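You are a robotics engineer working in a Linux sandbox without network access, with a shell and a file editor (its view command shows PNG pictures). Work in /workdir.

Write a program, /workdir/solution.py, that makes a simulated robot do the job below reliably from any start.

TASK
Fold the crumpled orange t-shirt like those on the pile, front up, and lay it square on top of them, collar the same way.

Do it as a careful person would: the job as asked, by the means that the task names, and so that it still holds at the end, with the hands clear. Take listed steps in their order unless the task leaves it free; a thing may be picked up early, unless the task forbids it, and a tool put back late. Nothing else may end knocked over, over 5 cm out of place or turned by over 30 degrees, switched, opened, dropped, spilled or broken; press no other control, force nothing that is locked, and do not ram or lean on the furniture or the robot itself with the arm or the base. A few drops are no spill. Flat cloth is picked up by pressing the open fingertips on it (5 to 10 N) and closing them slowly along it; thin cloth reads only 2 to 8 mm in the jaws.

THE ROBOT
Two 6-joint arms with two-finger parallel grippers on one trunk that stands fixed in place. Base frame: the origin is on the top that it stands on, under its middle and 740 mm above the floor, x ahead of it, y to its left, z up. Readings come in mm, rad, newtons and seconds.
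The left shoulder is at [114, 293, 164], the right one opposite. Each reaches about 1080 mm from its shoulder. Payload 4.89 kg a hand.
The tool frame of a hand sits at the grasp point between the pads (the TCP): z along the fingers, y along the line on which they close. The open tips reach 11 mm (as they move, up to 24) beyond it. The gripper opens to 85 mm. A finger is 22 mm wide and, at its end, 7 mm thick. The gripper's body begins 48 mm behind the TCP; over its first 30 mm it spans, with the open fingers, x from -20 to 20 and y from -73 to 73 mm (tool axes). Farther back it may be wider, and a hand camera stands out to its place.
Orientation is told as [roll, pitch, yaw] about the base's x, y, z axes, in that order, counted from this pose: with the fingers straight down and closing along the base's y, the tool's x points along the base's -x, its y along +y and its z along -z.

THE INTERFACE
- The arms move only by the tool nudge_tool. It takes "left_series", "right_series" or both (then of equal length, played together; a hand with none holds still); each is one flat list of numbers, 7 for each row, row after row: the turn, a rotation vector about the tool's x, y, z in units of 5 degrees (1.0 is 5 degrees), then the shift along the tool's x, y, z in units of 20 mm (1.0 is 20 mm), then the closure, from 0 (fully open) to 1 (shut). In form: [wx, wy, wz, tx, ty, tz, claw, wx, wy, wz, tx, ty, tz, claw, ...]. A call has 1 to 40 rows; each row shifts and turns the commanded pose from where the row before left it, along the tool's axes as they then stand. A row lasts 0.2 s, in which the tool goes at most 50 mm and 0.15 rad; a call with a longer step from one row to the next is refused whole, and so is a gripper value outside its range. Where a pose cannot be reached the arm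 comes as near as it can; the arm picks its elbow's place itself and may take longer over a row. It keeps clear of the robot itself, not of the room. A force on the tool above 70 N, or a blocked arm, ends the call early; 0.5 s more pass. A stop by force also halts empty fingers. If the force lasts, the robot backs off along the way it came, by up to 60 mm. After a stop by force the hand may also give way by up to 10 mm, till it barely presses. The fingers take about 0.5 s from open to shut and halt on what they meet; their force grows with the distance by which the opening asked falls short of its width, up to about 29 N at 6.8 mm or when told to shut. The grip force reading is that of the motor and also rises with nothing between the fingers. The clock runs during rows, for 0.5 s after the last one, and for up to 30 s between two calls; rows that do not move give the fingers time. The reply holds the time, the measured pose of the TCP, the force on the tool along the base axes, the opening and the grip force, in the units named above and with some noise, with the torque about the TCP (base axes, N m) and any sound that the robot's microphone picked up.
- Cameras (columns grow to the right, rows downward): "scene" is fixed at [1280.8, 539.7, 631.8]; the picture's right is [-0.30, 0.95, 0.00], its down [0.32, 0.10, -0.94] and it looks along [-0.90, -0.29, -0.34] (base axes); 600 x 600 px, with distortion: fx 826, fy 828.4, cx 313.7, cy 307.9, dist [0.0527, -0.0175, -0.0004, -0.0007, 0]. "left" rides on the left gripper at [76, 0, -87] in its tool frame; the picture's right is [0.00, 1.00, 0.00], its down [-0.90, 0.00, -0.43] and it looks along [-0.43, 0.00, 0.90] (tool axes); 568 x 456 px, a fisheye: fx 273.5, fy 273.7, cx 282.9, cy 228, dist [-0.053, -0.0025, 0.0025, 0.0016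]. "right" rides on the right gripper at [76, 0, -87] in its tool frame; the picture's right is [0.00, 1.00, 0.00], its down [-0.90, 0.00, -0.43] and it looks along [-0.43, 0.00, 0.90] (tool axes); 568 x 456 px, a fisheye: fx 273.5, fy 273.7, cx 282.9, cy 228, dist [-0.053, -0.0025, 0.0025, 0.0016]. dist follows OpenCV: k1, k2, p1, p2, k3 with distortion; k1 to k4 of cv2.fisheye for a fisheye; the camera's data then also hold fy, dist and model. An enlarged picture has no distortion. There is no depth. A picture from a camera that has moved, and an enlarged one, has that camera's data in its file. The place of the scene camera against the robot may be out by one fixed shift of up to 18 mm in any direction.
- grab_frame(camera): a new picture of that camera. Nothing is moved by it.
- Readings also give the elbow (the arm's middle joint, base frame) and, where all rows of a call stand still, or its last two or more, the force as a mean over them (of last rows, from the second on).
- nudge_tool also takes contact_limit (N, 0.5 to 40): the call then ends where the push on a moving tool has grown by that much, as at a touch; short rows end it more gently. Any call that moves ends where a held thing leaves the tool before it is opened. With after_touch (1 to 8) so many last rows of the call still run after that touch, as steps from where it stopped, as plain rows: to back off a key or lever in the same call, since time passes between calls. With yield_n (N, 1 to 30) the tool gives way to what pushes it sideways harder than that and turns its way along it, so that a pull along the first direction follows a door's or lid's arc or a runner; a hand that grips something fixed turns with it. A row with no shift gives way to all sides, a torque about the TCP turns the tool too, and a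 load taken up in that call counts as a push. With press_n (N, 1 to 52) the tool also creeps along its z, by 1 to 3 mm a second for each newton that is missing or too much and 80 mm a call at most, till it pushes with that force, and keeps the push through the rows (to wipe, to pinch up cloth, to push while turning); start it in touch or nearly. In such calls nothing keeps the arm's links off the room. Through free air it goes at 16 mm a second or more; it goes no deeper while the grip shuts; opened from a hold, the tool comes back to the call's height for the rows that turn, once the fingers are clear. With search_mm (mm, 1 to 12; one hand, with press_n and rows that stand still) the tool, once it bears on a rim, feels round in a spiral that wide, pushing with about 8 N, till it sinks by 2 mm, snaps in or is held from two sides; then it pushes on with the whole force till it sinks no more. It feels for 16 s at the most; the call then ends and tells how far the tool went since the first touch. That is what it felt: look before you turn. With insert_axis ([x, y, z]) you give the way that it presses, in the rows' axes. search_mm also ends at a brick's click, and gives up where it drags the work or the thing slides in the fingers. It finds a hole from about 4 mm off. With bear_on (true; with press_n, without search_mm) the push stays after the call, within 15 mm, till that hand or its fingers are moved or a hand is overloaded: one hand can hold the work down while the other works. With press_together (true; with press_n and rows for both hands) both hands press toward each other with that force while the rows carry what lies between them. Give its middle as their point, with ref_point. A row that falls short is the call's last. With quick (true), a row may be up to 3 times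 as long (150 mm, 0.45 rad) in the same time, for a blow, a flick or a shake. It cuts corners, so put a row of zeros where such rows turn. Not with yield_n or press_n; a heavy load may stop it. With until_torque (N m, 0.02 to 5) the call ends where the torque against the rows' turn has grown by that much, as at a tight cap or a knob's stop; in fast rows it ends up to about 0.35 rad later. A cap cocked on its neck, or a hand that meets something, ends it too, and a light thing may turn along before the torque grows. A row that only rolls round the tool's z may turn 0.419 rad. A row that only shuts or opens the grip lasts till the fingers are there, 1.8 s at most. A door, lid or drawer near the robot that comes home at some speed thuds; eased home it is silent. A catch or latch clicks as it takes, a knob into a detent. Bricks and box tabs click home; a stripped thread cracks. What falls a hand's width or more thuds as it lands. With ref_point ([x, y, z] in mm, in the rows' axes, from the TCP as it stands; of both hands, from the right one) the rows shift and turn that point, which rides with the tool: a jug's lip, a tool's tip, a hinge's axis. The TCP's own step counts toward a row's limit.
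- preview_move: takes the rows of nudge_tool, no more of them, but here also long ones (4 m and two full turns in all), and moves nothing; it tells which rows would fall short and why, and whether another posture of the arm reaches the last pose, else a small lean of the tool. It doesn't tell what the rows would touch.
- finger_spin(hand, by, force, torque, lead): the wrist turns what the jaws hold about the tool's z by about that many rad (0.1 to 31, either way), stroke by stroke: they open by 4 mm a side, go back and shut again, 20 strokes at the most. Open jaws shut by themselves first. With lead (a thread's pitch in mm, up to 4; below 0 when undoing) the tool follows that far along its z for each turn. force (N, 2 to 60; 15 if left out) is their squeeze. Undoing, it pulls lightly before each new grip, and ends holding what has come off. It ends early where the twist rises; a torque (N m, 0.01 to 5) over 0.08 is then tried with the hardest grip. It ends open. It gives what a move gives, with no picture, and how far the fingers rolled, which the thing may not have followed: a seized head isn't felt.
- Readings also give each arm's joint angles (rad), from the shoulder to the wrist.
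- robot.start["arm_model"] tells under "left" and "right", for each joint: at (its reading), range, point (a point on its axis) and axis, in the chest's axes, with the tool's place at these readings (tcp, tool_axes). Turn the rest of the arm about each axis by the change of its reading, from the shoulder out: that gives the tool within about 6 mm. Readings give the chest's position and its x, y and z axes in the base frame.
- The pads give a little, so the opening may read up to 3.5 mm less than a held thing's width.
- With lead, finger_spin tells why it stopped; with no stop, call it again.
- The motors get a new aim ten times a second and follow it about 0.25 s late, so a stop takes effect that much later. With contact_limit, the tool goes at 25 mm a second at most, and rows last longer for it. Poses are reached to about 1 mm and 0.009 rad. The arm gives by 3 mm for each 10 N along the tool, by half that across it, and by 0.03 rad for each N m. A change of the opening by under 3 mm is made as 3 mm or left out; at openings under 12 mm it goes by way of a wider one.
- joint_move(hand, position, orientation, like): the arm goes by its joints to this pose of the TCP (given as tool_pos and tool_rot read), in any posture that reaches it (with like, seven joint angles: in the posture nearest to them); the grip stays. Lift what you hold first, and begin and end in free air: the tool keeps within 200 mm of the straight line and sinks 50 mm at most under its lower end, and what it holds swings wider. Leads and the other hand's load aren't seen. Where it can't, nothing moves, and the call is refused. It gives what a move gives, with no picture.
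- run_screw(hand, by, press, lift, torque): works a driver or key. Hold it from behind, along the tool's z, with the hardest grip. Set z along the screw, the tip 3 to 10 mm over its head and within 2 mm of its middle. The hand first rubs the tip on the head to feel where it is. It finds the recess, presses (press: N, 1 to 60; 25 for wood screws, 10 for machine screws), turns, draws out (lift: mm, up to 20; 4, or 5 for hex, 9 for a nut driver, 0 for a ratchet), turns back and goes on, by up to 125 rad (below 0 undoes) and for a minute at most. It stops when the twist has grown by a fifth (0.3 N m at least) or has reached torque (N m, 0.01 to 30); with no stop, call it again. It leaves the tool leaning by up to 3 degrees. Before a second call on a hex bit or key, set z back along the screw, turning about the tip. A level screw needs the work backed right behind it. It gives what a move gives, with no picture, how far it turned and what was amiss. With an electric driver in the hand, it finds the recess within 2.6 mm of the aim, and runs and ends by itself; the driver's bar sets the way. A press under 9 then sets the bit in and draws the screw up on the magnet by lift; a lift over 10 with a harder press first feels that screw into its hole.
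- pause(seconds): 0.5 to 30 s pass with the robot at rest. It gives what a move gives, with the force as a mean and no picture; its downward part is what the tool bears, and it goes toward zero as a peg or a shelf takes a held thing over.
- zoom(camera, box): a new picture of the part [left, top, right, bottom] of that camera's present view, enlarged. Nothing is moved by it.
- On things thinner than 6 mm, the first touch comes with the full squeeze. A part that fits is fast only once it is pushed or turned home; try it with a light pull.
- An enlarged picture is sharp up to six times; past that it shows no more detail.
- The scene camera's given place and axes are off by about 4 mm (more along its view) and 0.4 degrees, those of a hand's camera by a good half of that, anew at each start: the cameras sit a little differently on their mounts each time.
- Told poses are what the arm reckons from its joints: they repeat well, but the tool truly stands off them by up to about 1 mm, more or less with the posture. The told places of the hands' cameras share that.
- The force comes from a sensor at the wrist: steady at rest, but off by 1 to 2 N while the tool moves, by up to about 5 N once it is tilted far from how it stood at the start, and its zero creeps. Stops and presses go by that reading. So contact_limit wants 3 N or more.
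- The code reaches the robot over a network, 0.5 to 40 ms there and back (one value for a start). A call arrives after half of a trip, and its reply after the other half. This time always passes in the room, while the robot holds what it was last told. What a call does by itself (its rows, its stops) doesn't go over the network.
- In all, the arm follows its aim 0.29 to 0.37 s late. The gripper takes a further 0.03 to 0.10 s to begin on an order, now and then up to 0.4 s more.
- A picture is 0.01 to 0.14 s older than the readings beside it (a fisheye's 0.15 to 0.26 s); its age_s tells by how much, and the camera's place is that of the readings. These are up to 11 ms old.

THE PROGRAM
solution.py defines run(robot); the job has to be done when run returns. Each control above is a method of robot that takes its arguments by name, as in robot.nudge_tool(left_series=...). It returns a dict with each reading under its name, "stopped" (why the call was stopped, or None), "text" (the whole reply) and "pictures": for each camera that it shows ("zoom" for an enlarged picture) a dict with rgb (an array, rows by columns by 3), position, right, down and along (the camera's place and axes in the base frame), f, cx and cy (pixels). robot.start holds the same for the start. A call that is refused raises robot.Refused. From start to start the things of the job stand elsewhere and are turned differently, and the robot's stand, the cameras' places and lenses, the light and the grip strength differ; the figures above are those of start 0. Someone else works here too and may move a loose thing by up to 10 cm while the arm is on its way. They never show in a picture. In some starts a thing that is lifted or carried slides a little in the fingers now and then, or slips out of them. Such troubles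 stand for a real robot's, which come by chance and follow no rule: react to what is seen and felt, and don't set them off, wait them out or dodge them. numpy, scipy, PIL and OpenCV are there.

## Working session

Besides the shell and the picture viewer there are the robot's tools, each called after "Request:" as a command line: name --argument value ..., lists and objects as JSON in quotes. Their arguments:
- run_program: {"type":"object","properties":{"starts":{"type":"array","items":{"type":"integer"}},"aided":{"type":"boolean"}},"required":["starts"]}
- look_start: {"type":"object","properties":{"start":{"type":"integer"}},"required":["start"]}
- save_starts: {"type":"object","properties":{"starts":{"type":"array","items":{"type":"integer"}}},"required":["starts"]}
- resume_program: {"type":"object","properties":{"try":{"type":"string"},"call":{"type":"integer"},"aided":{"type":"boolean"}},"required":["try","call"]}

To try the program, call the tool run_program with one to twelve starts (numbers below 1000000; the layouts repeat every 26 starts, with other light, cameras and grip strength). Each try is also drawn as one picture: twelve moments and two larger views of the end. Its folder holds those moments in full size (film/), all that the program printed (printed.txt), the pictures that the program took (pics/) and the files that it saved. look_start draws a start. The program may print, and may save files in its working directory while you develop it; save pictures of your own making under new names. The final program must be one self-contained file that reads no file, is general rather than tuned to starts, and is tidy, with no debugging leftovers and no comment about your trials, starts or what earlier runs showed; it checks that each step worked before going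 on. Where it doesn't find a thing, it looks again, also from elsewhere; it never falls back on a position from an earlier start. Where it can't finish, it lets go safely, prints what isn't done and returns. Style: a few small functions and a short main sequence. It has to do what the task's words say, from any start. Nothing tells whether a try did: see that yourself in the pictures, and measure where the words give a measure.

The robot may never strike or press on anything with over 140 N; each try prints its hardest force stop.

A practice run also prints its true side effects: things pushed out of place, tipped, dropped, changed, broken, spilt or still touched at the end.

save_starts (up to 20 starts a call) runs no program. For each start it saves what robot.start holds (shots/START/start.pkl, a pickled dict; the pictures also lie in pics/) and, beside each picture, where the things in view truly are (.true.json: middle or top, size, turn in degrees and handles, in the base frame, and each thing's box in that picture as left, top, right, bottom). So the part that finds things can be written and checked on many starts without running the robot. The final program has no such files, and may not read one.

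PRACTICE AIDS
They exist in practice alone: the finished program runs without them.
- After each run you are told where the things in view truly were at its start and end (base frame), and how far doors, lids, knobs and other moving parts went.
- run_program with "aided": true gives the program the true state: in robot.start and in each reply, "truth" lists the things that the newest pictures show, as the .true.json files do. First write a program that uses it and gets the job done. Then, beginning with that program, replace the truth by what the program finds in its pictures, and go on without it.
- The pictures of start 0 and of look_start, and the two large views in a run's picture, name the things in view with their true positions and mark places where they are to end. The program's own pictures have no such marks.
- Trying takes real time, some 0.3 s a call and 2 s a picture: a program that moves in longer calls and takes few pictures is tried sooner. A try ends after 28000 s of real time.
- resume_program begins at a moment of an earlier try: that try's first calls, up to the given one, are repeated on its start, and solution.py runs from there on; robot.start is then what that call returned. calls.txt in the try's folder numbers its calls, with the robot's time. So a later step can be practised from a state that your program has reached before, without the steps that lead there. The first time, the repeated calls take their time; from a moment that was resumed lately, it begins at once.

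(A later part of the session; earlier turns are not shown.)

```bash
cd /workdir && cat src/f_fold.py src/g_stack.py; cat dev/exp.py
```

```text
# ---------------------------------------------------------------- folding

SHIRT_LENGTH, STRIPE_LENGTH = 670, 300
INNER_CREASE = 120


def line_end(shirt, through, direction):
    return shirt.end(through, direction, 3) - 21 * direction


def side_line(shirt, collar_hand):
    """The ends of a line just inside the side that lies flat."""
    hem = shirt.points[np.argmax(shirt.points @ [1, -SIDE[collar_hand]])]
    body = shirt.points[shirt.points[:, 0] < hem[0] + 40]
    corners = {collar_hand: body[np.argmax(body @ [1, SIDE[collar_hand] / 2])], OTHER[collar_hand]: hem}
    ends = {hand: line_end(shirt, corners[hand] - vec(30, 0), vec(0, side)) for hand, side in SIDE.items()}
    require(shirt.area > 120000 and norm(ends["left"] - ends["right"]) > 480, "the shirt does not lie open")
    return ends


def fold_line(shirt, collar_hand, width):
    """The ends of the outer lengthwise fold, which lies square to the stripes; None unless the front is up and flat."""
    if len(shirt.stripes) < 600:
        return None
    stripes = shirt.stripes[shirt.stripes[:, 0] > shirt.stripes[:, 0].max() - 150]
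    along = min(map(heading, np.arange(70, 110, 0.5)), key=lambda way: np.ptp(np.percentile(stripes @ way, [1, 99])))
    out, down = -left_of(along), -SIDE[collar_hand] * along
    through = out * (np.percentile(stripes @ out, 99) + 3 - (STRIPE_LENGTH - width) / 2) + along * (stripes @ along).mean()
    hem = shirt.end(through + 30 * out, down, 3) - shirt.end(through - 60 * out, down, 3)
    ends = {hand: line_end(shirt, through, side * unit(along + left_of(unit(hem)))) for hand, side in SIDE.items()}
    return ends if norm(ends["left"] - ends["right"]) > 565 else None


@insistent
def take_side(arms, collar_hand, width):
    """Pinches both ends of the first fold, or else of the free side, and tells whether it was the fold."""
    shirt = find_shirt(arms, 5)
    fold = fold_line(shirt, collar_hand, width)
    ends = fold or side_line(shirt, collar_hand)
    pinch(arms, ends, {hand: pinch_options(unit(ends[hand] - ends[OTHER[hand]])) for hand in HANDS})
    return fold is not None


def turn_front_up(arms, collar_hand, edge, width):
    """Turns the shirt over from side to side until it is held by its first fold, front up."""
    span = lift_side(arms, 550)
    for _ in range(4):
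        lay_open(arms, edge, span)
        at_fold = take_side(arms, collar_hand, width)
        span = lift_side(arms, arms.span() + 15)
        if at_fold:
            return
    raise Setback("the shirt's front does not show")


def fold_sides(arms, collar_hand, width):
    """Lays the hanging shirt down in a zigzag, with both sides under it, and draws it toward its hem."""
    span, inner = arms.span() - 3, INNER_CREASE
    arms.move(Leg(held_out(arms, inner + 270, width + 270, span)), Leg(held_out(arms, inner + 120, width + 120, span, 35, -10), 35),
              Leg(held_out(arms, inner, width, span, 60, -15), 35), Leg(held_out(arms, inner + 100, width - 80, span, 45, -10), 35),
              Leg(held_out(arms, inner + width, 32, span, 40), 35), Leg(held_out(arms, inner + width, 32, span, 40, y=-K["shift"] * SIDE[collar_hand]), 25))
    release(arms, HANDS)


def checked_shape(patch, length, width):
    shape = folded_shape(patch)
    require(abs(shape.length - length) < 0.06 * length and abs(shape.width - width) < 20
            and patch.area > 0.82 * shape.length * shape.width, "a fold did not come out square")
    return shape


@insistent
def take_cross_fold(arms, collar_hand, edge, pile):
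    """Pinches both ends of the cross fold, and tells the direction toward the collar."""
    strip = find_shirt(arms, 15)
    shape = checked_shape(strip, SHIRT_LENGTH, pile.width)
    along = shape.collar * np.sign(shape.collar[1])
    up, out = SIDE[collar_hand] * along, -left_of(along)
    middle = shape.centre + up * (shape.length / 2 - pile.length)
    ends = {collar_hand: strip.end(middle, out) - 30 * out, OTHER[collar_hand]: strip.end(middle, -out) + 30 * out}
    ends[collar_hand][0] = min(ends[collar_hand][0], edge - 12)
    pinch(arms, ends, dict.fromkeys(HANDS, pinch_options(-out)))
    return up


def fold_half(arms, up):
    """Rolls the cross fold up over the collar and back, which lays the hem's half under the front."""
    start = {hand: arms.pose(hand) for hand in HANDS}

    def leg(ahead, z, lean, step):
        return Leg(arms.fitted({hand: Goal(at(pose.position[:2] + ahead * up, z), tilted(pose.axes, up, lean))
                                for hand, pose in start.items()}), step)

    arms.move(leg(40, 60, 0, 30), leg(260, 177, -5, 45), leg(400, K["top"], 10, 45), leg(180, 250, 25, 85), leg(70, 140, 20, 55),
              leg(10, 36, 0, 40), leg(-K["drag"], 34, 0, 25))
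    release(arms, HANDS)


# ---------------------------------------------------------------- stacking

PILE_HEIGHT = 39
K = dict(shift=110, drag=5, top=305, swing=35, first=60, depth=100, w=50, pitch=(0, 10, 35, 45),
         path=((310, 250), (220, 180), (85, 150), (15, 65)))


@insistent
def take_collar(arms, hand, pile):
    """Pinches all layers just below the collar; tells the folded shirt's rectangle and the spot."""
    shape = checked_shape(find_shirt(arms, 20), pile.length + 4, pile.width)
    grip = shape.centre + (shape.length / 2 - K["depth"]) * shape.collar
    stand_aside(arms, OTHER[hand])
    pinch(arms, {hand: grip}, {hand: pinch_options(left_of(shape.collar))}, K["w"], 2)
    return shape, grip


def lay_on_pile(arms, hand, shape, grip, pile, floor=0):
    """Carries the hanging shirt to the pile and draws it over the pile's end, collar first."""
    target = pile.centre + (grip - shape.centre) @ shape.collar * pile.collar

    def leg(place, collar, back, z, pitch, step):
        options = [tilted(tool_axes(-EZ, at(left_of(collar), 0)), collar, angle) for angle in np.linspace(pitch, 0, 6)]
        axes = arms.roomiest(hand, at(place - back * collar, z + 20), options, 15, alone=True)
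        return Leg({hand: tips_at(place - back * collar, axes, SHUT, z)}, step)

    hang = K["pitch"][0]
    lift, start = leg(grip, shape.collar, 100, 340, hang, 40), leg(target, pile.collar, K["path"][0][0], 340, hang, 45)
    (place,), (axes,) = poses_between(hand, lift.goals[hand], start.goals[hand], vec(0.5), True)
    halfway = Goal(np.minimum(place, vec(arms.bounds[1] - 290, np.inf, np.inf)), axes)
    arms.move(leg(grip, shape.collar, 35, floor + 150, 0.6 * hang, 35), lift, flight({hand: halfway}, 50), flight(start.goals, 50))
    film(arms, hand, pile)
    for (back, z), pitch in zip(K["path"], K["pitch"]):
        arms.move(leg(target, pile.collar, back, PILE_HEIGHT + z, pitch, 30))
        if back < 260:
            film(arms, hand, pile)
    arms.move(leg(target, pile.collar, 0, PILE_HEIGHT + 14, 0.7 * K["pitch"][-1], 20), leg(target, pile.collar, 0, PILE_HEIGHT + 8, 10, 20))
    release(arms, [hand])
    return target


def film(arms, hand, pile):
    pass


def stack(arms, pile):
    hand = "left" if pile.centre[1] > 0 else "right"
    look_down(arms)
    pile = find_pile(arms, [hand])
    lay_on_pile(arms, hand, *take_collar(arms, hand, pile), pile)


# ---------------------------------------------------------------- the job

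def fold_and_stack(arms, pile, edge):
    hand = spread_diagonal(arms, keep_one_hold(arms) or pick_up(arms, edge), edge)
    lay_yoke(arms, hand, edge)
    take_shoulder(arms, hand)
    turn_front_up(arms, hand, edge, pile.width)
    fold_sides(arms, hand, pile.width + 3)
    fold_half(arms, take_cross_fold(arms, hand, edge, pile))
    stack(arms, pile)


def run(robot):
    arms = Arms(robot)
    pile, edge = survey(arms)
    for attempt in range(K.get("attempts", 2)):
        try:
            fold_and_stack(arms, pile, edge)
            return
        except Setback as trouble:
            print("Starting again:", trouble)
            if arms.state["time"] > K.get("late", 80):
                return
STAGES = 'survey pick_up spread_diagonal lay_yoke take_shoulder lay_open take_side fold_sides take_cross_fold fold_half take_collar lay_on_pile inspect'.split()
TRACED = 'lowest_corner stretch side_line fold_line folded_shape bench_edge find_neck'.split()
FILM = ('take_shoulder', 'spread_diagonal', 'lay_on_pile')
def _zoom(arms, cam, v, pts):
    P = v.project(np.array(pts, float)); lo, hi = P.min(0), P.max(0); c, r = (lo + hi) / 2, (hi - lo).max() / 2
    size = np.array(v.rgb.shape[1::-1]) - 1; r = min(r, size.min() / 2); c = np.clip(c, r, size - r)
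    try: arms.robot.zoom(camera=cam, box=[int(x) for x in [*(c - r), *(c + r)]])
    except Exception as e: _log('zoom', e)
class _Scene:
    def __init__(s, d): s.d = d; s.rgb = d['rgb']
    def project(s, P):
        d = s.d; l = (P - np.array(d['position'])) @ np.array([d['right'], d['down'], d['along']]).T
        return l[:, :2] / l[:, 2:] * d['f'] + [d['cx'], d['cy']]
def film(arms, hand, pile):
    other = OTHER[hand]; s = SIDE[hand]
    if arms.position(other)[1] * s < 100:
        for p, rise, spin in [((520, 330, 250), 70, 180), ((480, 280, 280), 65, 180), ((520, 330, 250), 35, 0), ((450, 200, 300), 35, 0), ((400, 150, 300), 35, 0)]:
            p = vec(*p) * [1, s, 1]; d = unit(pile.centre - 40 * pile.collar - p[:2])
            axes = tilted(tool_axes(-EZ, at(d if spin else -d, 0)), d, rise)
            if arms.can(flight({other: Goal(p, axes, OPEN)})): arms.move(flight({other: Goal(p, axes, OPEN)})); break
    box = np.vstack([lifted(corners_of(pile), 30), arms.position(hand) + 30 * EZ])
    _zoom(arms, other, arms.look(other), box); _zoom(arms, 'scene', _Scene(arms.robot.start['pictures']['scene']), box)
def inspect(arms, hand, pile):
    for dx, dy in [(0, 0)]:
        arms.travel({hand: overhead(hand, x=max(pile.centre[0] + 190, 380) + dx, y=abs(pile.centre[1]) + dy, z=400, lean=25)}, rest(0.4))
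        _zoom(arms, hand, arms.look(hand), lifted(pile.centre + 1.15 * (corners_of(pile) - pile.centre), 50))
    box = lifted(pile.centre + 1.1 * (corners_of(pile) - pile.centre), 50)
    _zoom(arms, OTHER[hand], arms.look(OTHER[hand]), box); _zoom(arms, 'scene', _Scene(arms.robot.start['pictures']['scene']), box)
HIGH = ((310, 250), (220, 180), (85, 150), (15, 65)); DIP = ((345, 240), (250, 115), (100, 155), (16, 68))
LAYS = [dict(depth=100, w=50, pitch=(0, 10, 35, 45), path=HIGH), dict(depth=100, w=45, pitch=(-15, 0, 50, 65), path=DIP),
        dict(depth=112, w=70, pitch=(-15, 0, 50, 65), path=DIP), dict(depth=95, w=45, pitch=(55, 55, 60, 60), path=HIGH)]
def stack(arms, pile):
    hand = "left" if pile.centre[1] > 0 else "right"
    look_down(arms); pile = find_pile(arms, [hand]); K['late'] = 0
    shape, grip = take_collar(arms, hand, pile)
    lay_on_pile(arms, hand, shape, grip, pile); inspect(arms, hand, pile)
    for i in (1, 2):
        if arms.state['time'] > 215: break
        K.update(LAYS[(K['n'] + i) % 4]); _log('lay', (K['n'] + i) % 4)
        shape = pile._replace(length=shape.length); grip = shape.centre + (shape.length / 2 - K["depth"]) * shape.collar
        insistent(pinch)(arms, {hand: grip}, {hand: pinch_options(left_of(shape.collar))}, K["w"], 41)
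        lay_on_pile(arms, hand, shape, grip, pile, 39); inspect(arms, hand, pile)
def checked_shape(patch, length, width):
    shape = folded_shape(patch); _log('  fill', patch.area / shape.length / shape.width)
    require(abs(shape.length - length) < 0.15 * length and abs(shape.width - width) < 60, 'a fold did not come out square')
    return shape
def experiment(robot, k):
    n = {27:0, 8:0, 17:3, 1:1, 1008:1, 7:1, 9:2, 1013:2, 12:2, 1014:3, 19:3, 11:0}.get(k, k % 4)
    K.update(LAYS[n], n=n, swing=0 if k in (8, 7, 26) else 28, first=70 if k in (27, 1008, 9, 1014) else 55); _log('variant', n, K)
    _run(robot)
```

```bash
cd /workdir && cat dev/hooks.py dev/brief.sh dev/sheet.py dev/zs.py dev/tops.py; ls -d runs/*019* 2>/dev/null || ls; 
```

```text
# ================================================================ development hooks
import os, re, time, pickle, traceback, functools
np.set_printoptions(suppress=True, precision=1, linewidth=200)
def _log(*a):
    with open('log.txt', 'a') as f: print(*a, file=f)
class _Spy:
    def __init__(s, robot):
        s.r = robot; s.start = robot.start; s.Refused = robot.Refused; s.n = 0; s.calls = 0; s.t0 = time.time(); s.stage = ''
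        if 'left_tool_pos' not in s.start: s.start = s.pause(seconds=0.5)
        s.st = s.start
    def truth(s, d):
        return next((t for t in d.get('truth', []) if t['name'] == 'orange t-shirt'), None)
    def note(s, tag, st, hands=HANDS):
        s.st = st; s.calls += 1
        extra = [l[:120] for l in st['text'].split('\n') if not l.startswith(('time', 'left_', 'right_', 'chest', 'left joints allow', 'right joints allow', 'stop', 'hardest'))]
        _log(f"  #{s.calls} {tag} t={st['time']} r={time.time()-s.t0:.0f}", *[f"{h[0].upper()}{np.round(st[h+'_tool_pos']).astype(int)} F{np.array(st[h+'_contact_force'])} w{st[h+'_width']}" for h in hands], (st['stopped'] or '')[:90], *extra)
        return st
    def nudge_tool(s, **a):
        hands = [h for h in HANDS if h + '_series' in a]
        st = s.note(f"mv{len(a[hands[0]+'_series'])//7}", s.r.nudge_tool(**a), hands)
        if s.stage in FILM and len(a[hands[0]+'_series']) > 56: s.grab_frame('scene')
        return st
    def pause(s, **a): return s.note('pause', s.r.pause(**a))
    def joint_move(s, **a): return s.note('jm', s.r.joint_move(**a))
    def keep(s, r, key, name):
        s.calls += 1
        d = dict(r['pictures'][key]); t = d['truth'] = s.truth(r); d['things'] = r.get('truth')
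        d['tcp'] = {h: (np.array(s.st[h + '_tool_pos']), np.array(s.st[h + '_tool_rot'])) for h in HANDS}
        pickle.dump(d, open(f'p{s.n:02d}_{name}_{s.stage}.pkl', 'wb'))
        _log(f'  #{s.calls} p{s.n:02d} {name}', *([np.array(t['own_corners'] + [t['neck']]).astype(int).tolist(), t['top_z']] if t and name != 'right' else [])); s.n += 1
        return r
    def grab_frame(s, camera): return s.keep(s.r.grab_frame(camera=camera), camera, camera)
    def zoom(s, **a): return s.keep(s.r.zoom(**a), 'zoom', 'zoom')
def _trace(name, stage):
    f = globals().get(name)
    if f is None: return
    @functools.wraps(f)
    def g(*a, **k):
        if stage: _log('==', name); _spy.stage = name
        r = f(*a, **k)
        if r is not None: _log(' ', name, '->', re.sub(r'\s+', ' ', re.sub(r'np\.float\d+|array', '', re.sub(r'(\.\d)\d+', r'\1', str(r))))[:200])
        return r
    globals()[name] = g
_is_clear = Arms.is_clear
def _why(self, paths):
    ok = _is_clear(self, paths)
    if not ok:
        Q = {h: self.joints(h) for h in HANDS}; self.why = []
        for h, path in paths.items():
            Q[h] = joints_for(h, [p.position for p in path], [p.axes for p in path])
            m = {k: np.nan_to_num(v, nan=-999) for k, v in margins(h, Q[h], self.bounds).items()}; k = min(m, key=lambda k: m[k].min()); i = m[k].argmin()
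            self.why.append((h, k, round(m[k][i]), f'{i}/{len(path)}', path[i].position, Q[h][i]))
        self.why.append(('between', clearance_between(*Q.values()).min())); _spy.why = self.why
    return ok
Arms.is_clear = _why
_require = require
def require(condition, trouble):
    if not condition: _log('  !!', trouble, *(getattr(_spy, 'why', []) if 'no room' in trouble else []))
    _require(condition, trouble)
FILM = ()
_run = run
def run(robot):
    global _spy
    _spy = _Spy(robot)
    for n in STAGES: _trace(n, True)
    for n in TRACED: _trace(n, False)
    try: experiment(_spy, int(re.findall(r'start(\d+)', os.getcwd())[0]))
    except Exception: _log(traceback.format_exc()[-700:])
    _log('END', _spy.st['time'])
#!/bin/bash
for d in /workdir/runs/$1_*; do echo -n "${d##*start}: "; grep -E "^==|!!|stretch ->|END|fold_line|side_line|find_neck|folded_shape|^lay" $d/log.txt | tail -n +4 | sed -E 's/folded_shape -> Rectangle.*length=/[/; s/ width=//; s/(side_line|fold_line) -> .*/\1/; s/np.int64//; s/stretch ->//; s/find_neck ->//; s/ +/ /g; s/== (.{9}).*/\1/; s/== //' | cut -c1-70 | tr '\n' ';' | cut -c1-${2:-800}; echo; done
import sys,glob,pickle,cv2,numpy as np,os
# usage: sheet.py run [pattern] [cols] [size]
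run=sum([sorted(glob.glob(f'/workdir/runs/{x}')) for x in sys.argv[1].split(',')],[])
pat=sys.argv[2] if len(sys.argv)>2 else 'p*'
cols=int(sys.argv[3]) if len(sys.argv)>3 else 4
S=int(sys.argv[4]) if len(sys.argv)>4 else 420
ims=[]
for r in run:
  for f in sorted(set(sum([glob.glob(f'{r}/{p}.pkl') for p in pat.split(',')],[]))):
    im=pickle.load(open(f,'rb'))['rgb'][:,:,::-1]; k=S/max(im.shape[:2]); im=cv2.resize(im,None,fx=k,fy=k,interpolation=cv2.INTER_AREA)
    im=np.pad(im,((0,S-im.shape[0]),(0,S-im.shape[1]),(0,0)))
    cv2.putText(im,r.split('start')[-1]+' '+os.path.basename(f)[:-4],(4,16),0,0.5,(0,255,255),1); ims.append(im)
cols=min(cols,len(ims))
while len(ims)%cols: ims.append(ims[0]*0)
cv2.imwrite('/workdir/view/a.png',np.vstack([np.hstack(ims[i:i+cols]) for i in range(0,len(ims),cols)]))
import pickle,glob,cv2,numpy as np,sys,os
sys.path.insert(0,'/workdir/dev')
from lib import *
# zs.py runglobs patterns cols size x y z radius : crops round a point
a=sys.argv; cols=int(a[3]); S=int(a[4]); P=np.array([float(v) for v in a[5:8]]); R=float(a[8]); ims=[]
for r in sum([sorted(glob.glob(f'/workdir/runs/{x}')) for x in a[1].split(',')],[]):
  for f in sorted(set(sum([glob.glob(f'{r}/{p}.pkl') for p in a[2].split(',')],[]))):
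    c=load(f); m=c.project(P); k=S/2/(np.arctan(R/np.linalg.norm(P-c.p))*c.d['f'])
    im=cv2.warpAffine(c.d['rgb'][:,:,::-1],np.array([[k,0,S/2-k*m[0]],[0,k,S/2-k*m[1]]]),(S,S),flags=cv2.INTER_CUBIC)
    if c.A[1][2]>0.3: im=im[::-1,::-1].copy()
    cv2.putText(im,os.path.basename(r).replace('start','')+' '+os.path.basename(f)[:3],(4,16),0,.5,(0,255,255)); ims.append(im)
cols=min(cols,len(ims))
while len(ims)%cols: ims.append(ims[0]*0)
cv2.imwrite('/workdir/view/a.png',np.vstack([np.hstack(ims[i:i+cols]) for i in range(0,len(ims),cols)]))
import sys,glob; sys.path.insert(0,'/workdir/dev')
from lib import *
# tops.py runglob pattern cols res [x0 x1 y0 y1 z]
a=sys.argv; cols=int(a[3]); res=float(a[4]); b=[float(x) for x in a[5:]] or [0,560,-450,450,5]
ims=[]
for r in sum([sorted(glob.glob(f'/workdir/runs/{x}')) for x in a[1].split(',')],[]):
  for f in sorted(set(sum([glob.glob(f'{r}/{p}.pkl') for p in a[2].split(',')],[]))):
    c=load(f); im=c.top(b[0:2],b[2:4],b[4],res)[:,:,::-1].copy()
    for x in np.arange(np.ceil(b[0]/100)*100,b[1],100):
        for y in np.arange(np.ceil(b[2]/100)*100,b[3],100): cv2.drawMarker(im,(int((y-b[2])/res),int((x-b[0])/res)),(255,0,0),0,9 if y==0 else 4)
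    t=c.d.get('truth')
    if t:
        for n,p in zip(['H1','H2','S2','S1','N'],t['own_corners']+[t['neck']]):
            q=(int((p[1]-b[2])/res),int((p[0]-b[0])/res)); cv2.circle(im,q,2,(0,255,0),-1); cv2.putText(im,n,q,0,.4,(0,255,0),1)
    cv2.putText(im,r.split('start')[-1]+' '+os.path.basename(f)[:-4],(4,14),0,0.45,(0,255,255),1); ims.append(im)
cols=min(cols,len(ims))
while len(ims)%cols: ims.append(ims[0]*0)
cv2.imwrite('/workdir/view/b.png',np.vstack([np.hstack(ims[i:i+cols]) for i in range(0,len(ims),cols)]))
runs/019_start1
runs/019_start1008
runs/019_start1013
runs/019_start1014
runs/019_start11
runs/019_start17
runs/019_start19
runs/019_start26
runs/019_start27
runs/019_start7
runs/019_start8
runs/019_start9
```

```bash
cd /workdir && bash dev/brief.sh 019 | cut -c1-220
```

```text
1: spread_di; 820.7;lay_yoke;take_shou; (([246., -56.]), (-146), (4.3)); 648.9;lay_open;take_side; !! the cloth is not where it should lie;END 87.0;

1008: spread_di; !! the shirt slipped out of a hand;spread_di; 799.4;lay_yoke;take_shou; (([236., -58.]), (-144), (1.5)); 611.2;lay_open;take_side; fold_line; 641.5;fold_side;take_cros; [687.4,274.7);fold_half; [357.2,28

1013: spread_di; 801.1;lay_yoke;take_shou; (([232., 38.]), (-154), (4.5)); !! an arm fell short;spread_di; 796.6;lay_yoke;take_shou; (([324., 196.]), (168), (2.7)); !! the shoulders do not lie open;END 89.7;

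1014: spread_di; 786.5;lay_yoke;take_shou; (([214., -80.]), (-152), (2.1)); 638.9;lay_open;take_side; !! the cloth is not where it should lie;pick_up; !! an arm has no room for a move ('right', 'table', 17, '11/12', arra

11: spread_di; 678.5; 832.6;lay_yoke;take_shou; (([266., 30.]), (158), (1.2)); 609.5;lay_open;take_side; side_line; 588.3;lay_open;take_side; fold_line; 629.2;fold_side;take_cros; [667.7,280.2);fold_half; [366.4,282.6);t

17: spread_di; 781.4;lay_yoke;take_shou; (([228., -72.]), (-144), (2.0)); 627.5;lay_open;take_side; fold_line; 644.6;fold_side;take_cros; [680.2,271.5);fold_half; [355.5,281.0);take_coll; [339.6,292.1);lay_on_pi;inspect;

19: spread_di; 767.4;lay_yoke;take_shou; (([232., -44.]), (-148), (4.0)); 620.3;lay_open;take_side; fold_line; 666.8;fold_side;take_cros; [639.0,261.7);fold_half; [350.9,280.4);take_coll; [346.5,258.7);lay_on_pi;inspect;

26: spread_di; 792.5;lay_yoke;take_shou; (([234., -56.]), (-142), (2.8)); 645.1;lay_open;take_side; !! the cloth is not where it should lie;pick_up;spread_di; 742.5;lay_yoke;take_shou; (([ 382., -206.]), (-144), (3.4)); 

27: spread_di; 800.5;lay_yoke;take_shou; (([236., -80.]), (-150), (3.3)); 653.8;lay_open;take_side; !! the cloth is not where it should lie;pick_up; !! an arm has no room for a move ('right', 'table', 17, '11/12', arra;E

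7: spread_di; 807.1;lay_yoke;take_shou; (([240., -50.]), (-148), (1.4)); 633.1;lay_open;take_side; side_line; 645.4;lay_open; !! an arm fell short;END 88.9;

8: spread_di; 797.2;lay_yoke;take_shou; (([232., -56.]), (-146), (4.8)); 635.7;lay_open;take_side; !! the cloth is not where it should lie;pick_up; !! an arm has no room for a move ('right', 'table', 20, '11/12', arra;EN

9: spread_di; 824.7;lay_yoke;take_shou; (([234., -72.]), (-152), (3.6)); 646.2;lay_open; !! an arm fell short;spread_di; 807.3;lay_yoke;take_shou; (([352., -98.]), (-146), (2.5)); 611.2;lay_open;take_side; side_line; 707
```

```bash
cd /workdir && for k in 7 9 1013 8; do echo "=== $k"; grep -n -B6 -A2 '!!' runs/019_start$k/log.txt | cut -c1-330 | head -24; done
```

```text
=== 7
72-  take_side -> False
73-  #53 mv11 t=81.7 r=1879 L[330 306 608] F[-0.7 -0.6 -0.6] w3.2 R[ 331 -303  608] F[ 0.8  0.2 -1.9] w3.2 
74-  #54 mv19 t=83.6 r=1899 L[330 324 608] F[ 0.1 -2.9 -0.4] w3.2 R[ 331 -321  608] F[ 0.2  2.5 -1. ] w3.2 stopped in row 7 (left hand): the force on the tool changed by as much as was asked; the c
75-  stretch -> 645.4
76-== lay_open
77-  #55 mv26 t=88.9 r=1986 L[156 321 172] F[-0.5 -4.6 -0.1] w3.2 R[ 156 -320  174] F[-0.7  4.7 -1.4] w3.2  right hand out of reach, approached as far as the arm can: row 22 (row 22: the arm would meet the robot's body; short by
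78:  !! an arm fell short
79-END 88.9
=== 9
58-  #43 p18 scene [[307, 270, 150], [330, 282, 578], [312, -256, 461], [342, -233, 25], [347, -332, 385]] 602.0
59-  #44 mv19 t=64.8 r=1603 L[330 324 610] F[-0.6 -3.4 -0.5] w2.8 R[ 328 -323  610] F[ 0.5  2.6 -1.4] w3.1 stopped in row 15 (left hand): the force on the tool changed by as much as was asked; the 
60-  #45 p19 scene [[313, 258, 158], [330, 330, 577], [313, -237, 485], [344, -217, 34], [340, -353, 380]] 603.0
61-  stretch -> 646.2
62-== lay_open
63-  #46 mv26 t=70.2 r=1690 L[155 322 174] F[ 1.6 -6.  -0.6] w2.8 R[ 156 -322  174] F[ 0.2  4.9 -1.5] w3.1  left hand out of reach, approached as far as the arm can: row 22 (row 22: the arm would meet the robot's body; short by  right hand out of reach, approached as far as the arm can: row 22 (row 22: the arm would meet the rob
64:  !! an arm fell short
65-  #47 mv7 t=72.3 r=1726 L[187 310 263] F[ 0.7 -0.5 -0.4] w40.3 
66-  #48 mv6 t=74.2 r=1748 L[452 500 420] F[ 0.  -0.6  0. ] w85.1 
--
112-  #82 mv6 t=134.9 r=2618 L[196 287  27] F[1.6 0.  4.1] w3.6 R[ 231 -309   28] F[-0.5  0.4  2.7] w2.5 
113-  take_side -> False
114-  #83 mv11 t=137.9 r=2664 L[331 306 609] F[-0.1 -1.1 -1.3] w3.6 R[ 330 -308  609] F[ 0.   1.1 -1.2] w2.5 
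115-  #84 mv19 t=141.3 r=2712 L[332 354 609] F[ 0.3 -3.6 -1.3] w3.6 R[ 330 -354  609] F[ 0.3  2.8 -1.1] w2.5 stopped in row 14 (right hand): the force on the tool changed by as much as was asked; the
116-  stretch -> 707.5
117-== lay_open
118:  !! an arm has no room for a move ('left', 'foot', -11, '21/26', array([152. , 352.3, 170.8]), array([-0.1, -0.6,  2.4,  1.2,  1.8, -1.6])) ('right', 'foot', -11, '21/26', array([ 152. , -352.3,  170.8]), array([-0.1, -0.6,  2.4,  1.2,  1.8, -1.6])) ('between', np.float64(367.31649818312906))
119-END 141.3
=== 1013
48-== take_shoulder
49-  #35 mv8 t=50.7 r=1555 R[ 339 -130  399] F[-0.2 -0.4  0. ] w85.1 
50-  #36 p15 right
51-  find_neck -> (([232., 38.]), np.int64(-154), (4.5))
52-  #37 mv11 t=52.9 r=1606 R[248 226 194] F[-0.9 -0.1  0.1] w45.1  right hand out of reach, approached as far as the arm can: row 7 (row 7: the arm would meet the other arm; short by 66.0
53-  #38 p16 scene [[281, 339, 28], [385, 336, 381], [209, 241, 1], [491, 81, -274], [378, -29, 4]] 429.0
54:  !! an arm fell short
55-  #39 mv7 t=55.9 r=1665 R[284 232 282] F[-1.   0.2 -0.5] w40.3 
56-  #40 mv12 t=59.8 r=1714 R[ 449 -502  419] F[ 0.  -0.1  0.3] w85.1 
--
78-  #56 mv20 t=85.4 r=2102 L[372 403  48] F[ 0.7 -4.2  2.3] w2.6 R[ 374 -302  406] F[ 0.   3.2 -2.3] w2.6 
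79-  #57 mv7 t=87.4 r=2143 L[373 420 147] F[ 1.3 -0.3  0.3] w40.0 
80-== take_shoulder
81-  #58 mv8 t=89.7 r=2181 L[340 132 401] F[ 0.8 -0.8  0.3] w85.1 
82-  #59 p24 left [[298, -79, 6], [366, 259, 7], [183, -74, 1], [367, -328, 399], [334, -355, 118]] 435.0
83-  find_neck -> (([324., 196.]), np.int64(168), (2.7))
84:  !! the shoulders do not lie open
85-END 89.7
=== 8
63-  #46 mv24 t=66.2 r=1856 L[198 313  65] F[ 0.2 -1.   0. ] w2.7 R[ 200 -311   65] F[ 3.   2.4 -2.3] w1.7 
64-  #47 mv7 t=68.3 r=1887 L[246 298 139] F[-0.1  1.1 -0.4] w39.9 R[ 247 -296  139] F[ 2.9  0.  -3. ] w40.3 
65-== take_side
66-  #48 mv8 t=70.5 r=1893 L[382 192 428] F[ 0.1  0.5 -0.3] w85.3 R[ 381 -190  429] F[ 1.2 -0.5 -0.5] w85.3 
67-  #49 p20 left [[425, 323, -70], [170, 340, 3], [128, -176, 1], [426, -180, -209], [279, -329, 2]] 44.0
68-  #50 p21 right
69:  !! the cloth is not where it should lie
70-== pick_up
71-  #51 mv3 t=72.1 r=1899 L[380 189 430] F[ 0.2  0.2 -0.5] w85.3 R[ 380 -190  430] F[ 1.2 -0.1 -0.2] w85.3 
72-  #52 p22 left [[425, 323, -70], [170, 340, 3], [128, -176, 1], [426, -180, -209], [279, -329, 2]] 44.0
73-  #53 p23 right
74-  #54 mv4 t=74.0 r=1905 L[449 500 418] F[-0.2 -0.1 -0.2] w85.3 
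75:  !! an arm has no room for a move ('right', 'table', 20, '11/12', array([183.8, 299.8,  26.9]), array([ 1. ,  0.7,  1.8,  3. ,  1. , -0.8])) ('between', np.float64(-31.421296389642478))
76-END 74.0
```

```bash
cd /workdir && sed -n '/== take_side/,$p' runs/019_start17/log.txt | cut -c1-230 | head -90
```

```text
== take_side
  #48 mv8 t=74.5 r=1897 L[381 189 429] F[-0.3  0.  -0.3] w85.3 R[ 380 -190  430] F[ 0.4  0.1 -0.2] w85.3 
  #49 p20 left [[485, 295, -24], [160, 242, 2], [130, -236, 1], [495, -197, -167], [294, -354, 2]] 51.0
  #50 p21 right
  fold_line -> {'left': ([404.9, 277.1]), 'right': ([ 425.4, -307. ])}
  #51 mv9 t=77.5 r=1908 L[406 277  26] F[-0.8 -0.4  0.2] w45.2 R[ 426 -306   26] F[-0.2  0.   0.7] w45.2 
  #52 mv6 t=79.4 r=1937 L[406 277  26] F[0.2 1.2 5.3] w4.4 R[ 426 -307   27] F[-0.1 -1.   5. ] w3.7 
  take_side -> True
  #53 mv11 t=82.3 r=1990 L[330 297 609] F[-0.9 -0.6 -0.7] w4.4 R[ 330 -300  608] F[ 1.1 -0.3 -0.4] w3.7 
  #54 mv19 t=84.5 r=2015 L[331 321 608] F[-0.8 -2.7 -0.3] w4.4 R[ 330 -324  608] F[ 0.8  2.3 -1.2] w3.7 stopped in row 8 (right hand): the force on the tool changed by as much as was asked; the 
  stretch -> 644.6
== fold_sides
  #55 mv31 t=91.6 r=2128 L[403 432  32] F[-1.2 -2.7  1. ] w4.1 R[ 404 -210   32] F[0.6 3.8 0.6] w3.7 
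  #56 mv7 t=93.8 r=2165 L[442 432 118] F[-0.3  0.2  0.2] w40.1 R[ 443 -211  118] F[ 0.   1.3 -0.8] w40.1 
== take_cross_fold
  #57 mv8 t=96.1 r=2169 L[379 190 430] F[-0.1  0.3  0.1] w85.3 R[ 381 -190  431] F[ 0.   1.1 -0.7] w85.3 
  #58 p22 left [[325, 422, 2], [227, 411, 2], [339, -97, 1], [217, -108, 5], [286, -233, 2]] 21.0
  #59 p23 right
  folded_shape -> Rectangle(centre=([274. , 93.5]), collar=([-0., 1.]), length=680.2, width=271.5)
  fill 0.9165336424514089
  #60 mv9 t=99.1 r=2191 L[172 104  27] F[-0.7  0.3  2.1] w45.6 R[377 108  26] F[ 0.1 -0.6  5.3] w45.2 
  #61 mv6 t=101.0 r=2261 L[173 104  28] F[-2.3  0.6 12.3] w4.8 R[379 109  28] F[-2.5 -0.8  9.9] w7.5 
  take_cross_fold -> [ 0. -1.]
== fold_half
  #62 mv24 t=106.9 r=2486 L[174 110  32] F[-0.6 -1.9  5.2] w4.4 R[379 114  36] F[ 0.1 -4.3 14.4] w5.1 
  #63 mv7 t=109.1 r=2537 L[173 110 131] F[-0.4 -0.1 -0.4] w40.5 R[379 114 131] F[ 0.2  0.6 -0.8] w40.1 
  #64 mv8 t=111.4 r=2540 L[380 188 430] F[-0.2 -0.1 -0.2] w85.3 R[ 381 -191  428] F[ 0.6  1.2 -0.3] w84.7 
  #65 p24 left [[345, -124, 1], [231, -107, 1], [331, -99, 10], [234, -99, 20], [289, -210, 2]] 38.0
  #66 p25 right
  #67 mv9 t=114.2 r=2547 L[425 690 439] F[ 0.1 -0.2  0.1] w85.3 
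  #68 p26 left [[345, -124, 1], [231, -107, 1], [331, -99, 10], [234, -99, 20], [289, -210, 2]] 38.0
  folded_shape -> Rectangle(centre=([262.9, 674. ]), collar=([-1., -0.]), length=355.5, width=281.0)
== take_collar
  #69 mv9 t=116.9 r=2554 L[378 190 432] F[-0.5  0.3  0. ] w85.3 R[ 380 -191  430] F[0.  0.8 0.1] w84.7 
  #70 p27 left [[345, -124, 1], [231, -107, 1], [331, -99, 10], [234, -99, 20], [289, -210, 2]] 38.0
  #71 p28 right
  folded_shape -> Rectangle(centre=([279.3, -47.3]), collar=([ 0., -1.]), length=339.6, width=292.1)
  fill 0.8952454495103015
  #72 mv4 t=118.9 r=2560 R[ 450 -500  420] F[0.2 0.7 0.5] w84.7 
  #73 mv14 t=122.4 r=2578 L[ 281 -122   31] F[-0.5  0.6  6.7] w45.6 
  #74 mv6 t=124.9 r=2645 L[ 281 -123   33] F[ 0.   2.4 14.3] w5.1 
  take_collar -> (Rectangle(centre=([279.3, -47.3]), collar=([ 0., -1.]), length=339.6, width=292.1), ([ 280.4, -122.1]))
== lay_on_pile
  #75 mv28 t=131.2 r=2778 L[516 680 346] F[-1.7  0.6 -0.5] w4.1 
  #76 p29 scene [[522, 648, -244], [477, 722, -246], [481, 648, 277], [501, 720, 308], [440, 686, 270]] 342.0
  #77 mv12 t=135.3 r=2848 R[517 329 247] F[ 2.6 -2.6  2. ] w84.7 
  #78 p30 scene [[472, 626, -243], [465, 697, -244], [480, 647, 278], [503, 719, 307], [439, 685, 271]] 342.0
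  #79 p31 right
  #80 p32 zoom [[472, 626, -243], [465, 697, -244], [480, 648, 278], [503, 719, 307], [439, 685, 271]] 342.0
  #81 p33 zoom [[472, 626, -243], [465, 697, -244], [480, 648, 278], [503, 719, 307], [439, 685, 271]] 342.0
  #82 mv2 t=136.5 r=2878 L[518 678 303] F[-1.5  0.6 -0.3] w4.1 
  #83 mv4 t=138.0 r=2902 L[427 677 233] F[-0.9  0.2 -0.8] w4.1 
  #84 p34 right
  #85 p35 zoom [[465, 626, -345], [456, 693, -345], [396, 646, 163], [416, 717, 196], [356, 678, 155]] 228.0
  #86 p36 zoom [[467, 625, -345], [457, 694, -345], [396, 646, 163], [416, 717, 196], [355, 677, 155]] 228.0
  #87 mv5 t=139.8 r=2934 L[293 675 201] F[-0.2  1.  -0.8] w4.1 
  #88 p37 right
  #89 p38 zoom [[502, 632, -293], [476, 675, -294], [250, 645, 133], [284, 716, 172], [224, 672, 126]] 198.0
  #90 p39 zoom [[501, 632, -293], [476, 675, -294], [250, 645, 134], [284, 716, 172], [223, 673, 126]] 198.0
  #91 mv4 t=141.7 r=2964 L[224 673 117] F[0.5 0.8 0.7] w4.1 
  #92 p40 right
  #93 p41 zoom [[515, 639, -261], [479, 679, -267], [211, 638, 65], [216, 716, 97], [187, 667, 50]] 119.0
  #94 p42 zoom [[515, 640, -261], [479, 679, -267], [211, 638, 65], [216, 716, 97], [187, 667, 50]] 119.0
  #95 mv5 t=143.5 r=3001 L[191 673  75] F[-2.5 -2.3 13. ] w4.1 
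  #96 mv7 t=145.6 r=3036 L[202 672 169] F[-0.4 -0.4 -0.5] w40.5 
  lay_on_pile -> [188.1 672.7]
== inspect
  #97 mv7 t=147.7 r=3044 L[452 676 400] F[-1.   0.   0.7] w85.3 
  #98 p43 left [[511, 641, -260], [476, 679, -266], [213, 636, 53], [214, 710, 78], [194, 665, 46]] 97.0
  #99 p44 zoom [[511, 641, -260], [476, 679, -266], [213, 636, 53], [214, 710, 78], [194, 665, 46]] 97.0
  #100 p45 right
  #101 p46 zoom [[511, 641, -260], [476, 679, -266], [213, 636, 53], [214, 710, 78], [194, 665, 46]] 97.0
  #102 p47 zoom [[511, 641, -260], [476, 679, -266], [213, 636, 53], [214, 710, 78], [194, 665, 46]] 97.0
lay 0
  #103 mv10 t=150.6 r=3065 L[193 673  68] F[-0.8 -0.3  3.9] w50.3 
  #104 mv6 t=152.5 r=3105 L[195 674  70] F[ 4.8 -1.5 11.3] w9.2 
  #105 mv1 t=153.4 r=3124 L[194 674  69] F[ 7.9  0.3 13.3] w9.2 
== lay_on_pile
  #106 mv16 t=158.2 r=3200 L[505 680 354] F[-0.4 -0.1 -1.4] w8.8 
  #107 p48 scene [[484, 626, -228], [473, 688, -224], [500, 644, 321], [517, 724, 329], [503, 672, 326]] 362.0
  #108 p49 right
  #109 p50 zoom [[487, 627, -228], [477, 692, -224], [500, 644, 321], [517, 724, 329], [503, 672, 326]] 362.0
  #110 p51 zoom [[490, 628, -228], [479, 692, -225], [500, 644, 321], [517, 724, 329], [503, 672, 326]] 362.0
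  #111 mv2 t=160.4 r=3237 L[504 677 313] F[-0.5 -0.1 -1. ] w8.8 
  #112 mv4 t=161.9 r=3261 L[418 676 242] F[ 0.   0.1 -0.7] w8.8 
  #113 p52 right
  #114 p53 zoom [[477, 610, -334], [462, 665, -332], [410, 640, 208], [428, 720, 216], [412, 668, 214]] 250.0
  #115 p54 zoom [[481, 610, -334], [465, 665, -332], [410, 640, 208], [428, 720, 216], [412, 668, 214]] 250.0
  #116 mv5 t=163.7 r=3299 L[292 675 209] F[ 0.7  0.  -0.7] w8.5 
  #117 p55 right
```

```bash
cd /workdir && for k in 1008 11 19; do echo "=== $k"; sed -n '/== take_cross/,$p' runs/019_start$k/log.txt | grep -v -E "right$|zoom" | cut -c1-170 | head -42; done; python dev/sheet.py '019_start1008' 'p*zoom*' 8 240
```

```text
=== 1008
== take_cross_fold
  #74 mv8 t=120.7 r=2538 L[380 190 430] F[-0.9  0.2  0.1] w85.2 R[ 380 -189  430] F[-0.2 -0.5 -0.4] w85.2 
  #75 p29 left [[336, 441, 2], [229, 398, 2], [331, -103, 1], [225, -98, 6], [297, -225, 2]] 28.0
  folded_shape -> Rectangle(centre=([272.6, 99.7]), collar=([-0., 1.]), length=687.4, width=274.7)
  fill 0.8828794538757035
  #77 mv10 t=123.7 r=2556 L[174 108  27] F[1.2 0.3 3.5] w44.8 R[378 118  27] F[ 0.6 -0.4  1.4] w45.6 
  #78 mv6 t=125.6 r=2603 L[174 109  29] F[-0.4  1.9 10. ] w4.8 R[378 117  29] F[-1.4 -2.2  9.2] w8.0 
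  take_cross_fold -> [ 0. -1.]
== fold_half
  #79 mv24 t=131.3 r=2749 L[174 113  32] F[ 0.  -3.4  8.5] w4.4 R[379 122  35] F[ 0.  -4.4 11.1] w7.6 
  #80 mv7 t=133.5 r=2780 L[174 114 130] F[0.7 0.4 0.1] w40.4 R[379 121 130] F[ 0.6 -0.2 -1.4] w39.6 
  #81 mv8 t=135.8 r=2783 L[381 189 430] F[-0.8 -0.1 -0.1] w85.2 R[ 379 -190  430] F[-0.5  0.  -0.6] w85.2 
  #82 p31 left [[347, -109, 1], [243, -158, 7], [332, -106, 12], [244, -91, 14], [313, -203, 2]] 35.0
  #84 mv9 t=138.3 r=2788 L[425 690 440] F[-1.  -0.4  0.6] w85.2 
  #85 p33 left [[347, -109, 1], [243, -158, 7], [332, -106, 12], [244, -91, 14], [313, -203, 2]] 35.0
  folded_shape -> Rectangle(centre=([264.3, 671.7]), collar=([-1., -0.]), length=357.2, width=282.5)
== take_collar
  #86 mv9 t=141.0 r=2795 L[380 190 431] F[-0.4  0.9  0.8] w85.2 R[ 380 -190  430] F[ 0.  -0.1 -0.4] w85.2 
  #87 p34 left [[347, -109, 1], [243, -158, 7], [332, -106, 12], [244, -91, 14], [313, -203, 2]] 35.0
  folded_shape -> Rectangle(centre=([283.3, -45.3]), collar=([ 0.1, -1. ]), length=346.9, width=302.1)
  fill 0.8115187373362238
  #89 mv4 t=142.8 r=2801 R[ 451 -500  421] F[ 0.7 -0.1 -0.5] w85.2 
  #90 mv14 t=146.3 r=2821 L[ 291 -118   31] F[-0.5 -0.4  6.8] w45.2 
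  #91 mv6 t=148.8 r=2903 L[ 292 -119   33] F[ 1.3  0.9 14.1] w9.2 
  #92 mv1 t=149.7 r=2924 L[ 292 -119   32] F[-0.2  0.3 18.7] w9.2 
  take_collar -> (Rectangle(centre=([283.3, -45.3]), collar=([ 0.1, -1. ]), length=346.9, width=302.1), ([ 291.4, -118.3]))
== lay_on_pile
  #93 mv28 t=156.6 r=3035 L[528 677 359] F[ 1.1 -0.7 -1.5] w4.4 
  #94 p36 scene [[520, 682, 229], [506, 702, 305], [518, 648, 315], [547, 714, 294], [518, 701, 255]] 350.0
  #95 mv12 t=159.7 r=3079 R[522 330 249] F[-2.  -1.8 -0.1] w85.2 
  #96 p37 scene [[522, 681, 229], [506, 701, 305], [518, 648, 314], [546, 715, 294], [519, 701, 254]] 350.0
  #100 mv2 t=160.9 r=3101 L[530 678 302] F[ 0.4 -1.1 -1. ] w4.4 
  #101 mv6 t=162.8 r=3131 L[441 676 178] F[ 0.8 -0.4  0.5] w4.4 
  #105 mv5 t=164.7 r=3170 L[310 673 209] F[-1.7  0.   0.9] w4.0 
  #109 mv5 t=166.5 r=3208 L[228 671 117] F[-2.5 -0.4  1.3] w4.0 
  #113 mv5 t=168.3 r=3259 L[195 672  75] F[-3.1 -1.5 14.7] w3.6 
  #114 mv7 t=170.5 r=3301 L[205 670 170] F[-0.8  0.5  0.8] w38.8 
  lay_on_pile -> [190.8 669.9]
== inspect
  #115 mv7 t=172.5 r=3304 L[455 672 399] F[-1.8  0.   0.9] w85.2 
  #116 p50 left [[373, 697, 47], [324, 743, 46], [193, 629, 61], [221, 708, 61], [219, 676, 44]] 92.0
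lay 2
=== 11
== take_cross_fold
  #83 mv8 t=143.6 r=2964 L[380 191 430] F[1.2 0.  0.6] w85.3 R[ 379 -190  430] F[ 0.4 -0.5  0.7] w85.3 
  #84 p31 left [[217, -411, 3], [351, -393, 4], [269, 120, 12], [322, 68, 1], [248, 238, 2]] 29.0
  folded_shape -> Rectangle(centre=([284., -87.]), collar=([-0., -1.]), length=667.7, width=280.2)
  fill 0.9188872549473129
  #86 mv10 t=146.5 r=2980 L[ 386 -125   28] F[0.4 0.3 3.9] w44.6 R[ 172 -117   27] F[ 0.2 -0.6  2.3] w44.6 
  #87 mv6 t=149.1 r=3023 L[ 389 -125   29] F[-0.2  0.9  9.1] w6.1 R[ 176 -118   29] F[-2.1  1.4  9.3] w6.1 
  take_cross_fold -> [0. 1.]
== fold_half
  #88 mv24 t=154.8 r=3124 L[ 389 -130   34] F[0.5 3.2 9.4] w2.5 R[ 176 -122   34] F[-0.1  2.7 11. ] w5.0 
  #89 mv7 t=156.9 r=3153 L[ 390 -129  130] F[-0.1 -0.2 -0.3] w40.0 R[ 175 -124  131] F[ 0.1 -0.3  0.3] w40.0 
  #90 mv8 t=159.2 r=3156 L[382 188 431] F[1.1 0.  0.6] w85.0 R[ 381 -188  430] F[ 0.5 -0.6  0.2] w85.3 
  #91 p33 left [[224, 114, 2], [377, 121, 10], [261, 119, 33], [312, 85, 19], [233, 224, 2]] 43.0
  #93 mv9 t=161.7 r=3163 R[ 425 -690  439] F[0.1 0.  0.8] w85.3 
  folded_shape -> Rectangle(centre=([ 138.2, -677.1]), collar=([1., 0.]), length=366.4, width=282.6)
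== take_collar
  #95 mv9 t=164.4 r=3168 L[380 190 430] F[1.3 0.5 0.3] w85.0 R[ 379 -190  433] F[ 0.4 -0.7  1.1] w85.3 
  #96 p36 left [[224, 114, 2], [377, 121, 10], [261, 119, 33], [312, 85, 19], [233, 224, 2]] 43.0
  folded_shape -> Rectangle(centre=([287.6, 48.4]), collar=([0., 1.]), length=355.9, width=299.9)
  fill 0.900475865563763
  #98 mv4 t=166.2 r=3174 L[451 500 421] F[-0.3 -0.1  0.1] w85.0 
  #99 mv10 t=168.9 r=3192 R[289 126  30] F[-0.9 -1.6 11. ] w50.8 
  #100 mv6 t=170.7 r=3234 R[290 126  33] F[-0.3 -0.2 14.7] w6.5 
  take_collar -> (Rectangle(centre=([287.6, 48.4]), collar=([0., 1.]), length=355.9, width=299.9), ([288.7, 126.3]))
== lay_on_pile
  #101 mv40 t=179.4 r=3378 R[ -95 -682  360] F[ 0.3 -0.7 -0.6] w4.3 
  #102 p38 scene [[235, -501, 13], [253, -654, 46], [-95, -657, 342], [70, -605, 63], [-48, -666, 246]] 357.0
  !! a place is out of reach
  !! a place is out of reach
  #103 mv11 t=183.2 r=3445 L[ 451 -199  299] F[ 1.2 -0.1  0. ] w85.0 
  #104 p39 scene [[235, -501, 13], [253, -654, 47], [-95, -657, 341], [70, -605, 64], [-48, -666, 245]] 356.0
  #105 p40 left [[235, -501, 13], [253, -654, 47], [-95, -657, 341], [70, -605, 64], [-48, -666, 245]] 356.0
  #108 mv2 t=184.3 r=3470 R[ -94 -681  313] F[ 0.4 -0.3 -0.3] w4.3 
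  #109 mv4 t=185.8 r=3500 R[  -8 -681  242] F[-0.2 -0.5 -0.5] w4.3 
  #110 p43 left [[235, -500, 13], [252, -654, 47], [-5, -656, 225], [50, -603, 66], [-12, -658, 120]] 240.0
  #113 mv5 t=187.5 r=3540 R[ 117 -677  209] F[-1.2 -0.3 -1.7] w4.0 
  #114 p46 left [[235, -500, 13], [253, -654, 47], [127, -652, 194], [58, -603, 62], [131, -676, 92]] 207.0
  #117 mv4 t=189.0 r=3578 R[ 188 -676  124] F[-1.3 -0.2 -0.9] w4.0 
  #118 p49 left [[235, -500, 13], [253, -654, 47], [198, -651, 109], [66, -607, 55], [165, -670, 48]] 122.0
  #121 mv5 t=190.8 r=3627 R[ 212 -677   76] F[ 0.1  3.4 16.2] w4.0 
  #122 mv7 t=192.8 r=3664 R[ 202 -676  169] F[ 0.  -0.4 -0.1] w39.6 
  lay_on_pile -> [ 216.2 -675.5]
=== 19
== take_cross_fold
  #57 mv8 t=91.0 r=2121 L[380 191 431] F[ 0.3 -0.4 -0.5] w85.1 R[ 381 -191  430] F[ 0.5  0.2 -0.2] w85.1 
  #58 p22 left [[326, 427, 2], [153, 404, 2], [226, -73, 1], [196, -95, 11], [318, -223, 2]] 37.0
  folded_shape -> Rectangle(centre=([274.5, 92.6]), collar=([-0.1, 1. ]), length=639.0, width=261.7)
  fill 0.8372826522847099
  #60 mv10 t=93.8 r=2138 L[180 114  27] F[0.1 0.3 2. ] w45.1 R[352 129  28] F[0.1 0.5 0.9] w45.1 
  #61 mv6 t=95.6 r=2181 L[181 114  29] F[ 0.8 -1.9  8.9] w6.4 R[354 130  29] F[-1.8  0.7  7.7] w5.9 
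  take_cross_fold -> [ 0.1 -1. ]
== fold_half
  #62 mv24 t=101.4 r=2326 L[181 120  34] F[ 0.9 -3.   8.5] w5.9 R[353 134  33] F[ 0.  -1.7  6.3] w4.5 
  #63 mv7 t=103.5 r=2370 L[179 120 131] F[ 0.1 -0.3 -0.7] w40.3 R[364 134 131] F[0.  0.3 0.1] w39.5 
  #64 mv8 t=105.7 r=2378 L[381 189 430] F[ 0.2 -0.4  0.1] w85.1 R[ 379 -190  430] F[ 0.4  0.4 -0.2] w85.1 
  #65 p24 left [[375, -125, -98], [240, -102, 1], [231, -76, 11], [238, -97, 39], [347, -199, 3]] 46.0
  #67 mv9 t=108.9 r=2385 L[426 689 440] F[-0.4 -1.2  0.5] w85.1 
  #68 p26 left [[375, -125, -98], [240, -102, 1], [231, -76, 11], [238, -97, 39], [347, -199, 3]] 46.0
  folded_shape -> Rectangle(centre=([167.1, 674.6]), collar=([-1., -0.]), length=350.9, width=280.4)
== take_collar
  #69 mv9 t=111.5 r=2391 L[379 190 430] F[ 0.5 -0.7  0.5] w85.1 R[ 380 -190  430] F[0.3 0.3 0.4] w85.1 
  #70 p27 left [[375, -125, -98], [240, -102, 1], [231, -76, 11], [238, -97, 39], [347, -199, 3]] 46.0
  folded_shape -> Rectangle(centre=([305. , -30.1]), collar=([ 0.2, -1. ]), length=346.5, width=258.7)
  fill 0.7558726222483515
  #72 mv4 t=113.4 r=2397 R[ 451 -500  419] F[ 0.1 -0.2 -0.3] w85.1 
  #73 mv14 t=116.8 r=2415 L[ 320 -108   30] F[ 0.2 -0.4  2.6] w45.1 
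  #74 mv6 t=118.7 r=2461 L[ 318 -109   32] F[ 1.2 -1.3 11. ] w3.6 
  take_collar -> (Rectangle(centre=([305. , -30.1]), collar=([ 0.2, -1. ]), length=346.5, width=258.7), ([ 317.5, -107.4]))
== lay_on_pile
  #75 mv27 t=124.7 r=2574 L[419 679 354] F[-2.1 -3.9  0.2] w3.1 
  #76 p29 scene [[408, 714, -263], [433, 766, -241], [410, 772, 72], [366, 623, 1], [389, 685, 250]] 349.0
  #77 mv12 t=127.8 r=2606 R[516 330 250] F[ 1.9 -2.  -0.3] w85.1 
  #78 p30 scene [[426, 638, -265], [468, 686, -246], [432, 735, 66], [366, 616, 1], [389, 684, 249]] 348.0
  #82 mv2 t=129.7 r=2630 L[418 681 303] F[-1.2 -3.4  0.1] w3.1 
  #83 mv4 t=131.1 r=2651 L[327 678 232] F[-1.4 -3.3  0.8] w3.1 
  #87 mv5 t=132.8 r=2686 L[195 675 201] F[ 0.1 -3.5  0.4] w3.1 
  #91 mv4 t=134.2 r=2718 L[124 673 117] F[ 0.2 -4.3  1.2] w3.1 
  #95 mv5 t=135.8 r=2751 L[ 92 674  72] F[-0.3 -1.9  4.7] w3.1 
  #96 mv7 t=137.9 r=2778 L[103 673 169] F[ 0.1 -0.9 -0.5] w40.0 
  lay_on_pile -> [ 88.8 672.8]
== inspect
  #97 mv7 t=139.9 r=2790 L[381 676 398] F[-0.6 -1.3  1. ] w85.1 
  #98 p43 left [[410, 656, -294], [410, 725, -272], [347, 771, 45], [367, 591, -35], [137, 660, 41]] 84.0
lay 0
  #103 mv9 t=142.3 r=2806 L[ 93 676  69] F[0.6 0.5 0. ] w50.7 
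```

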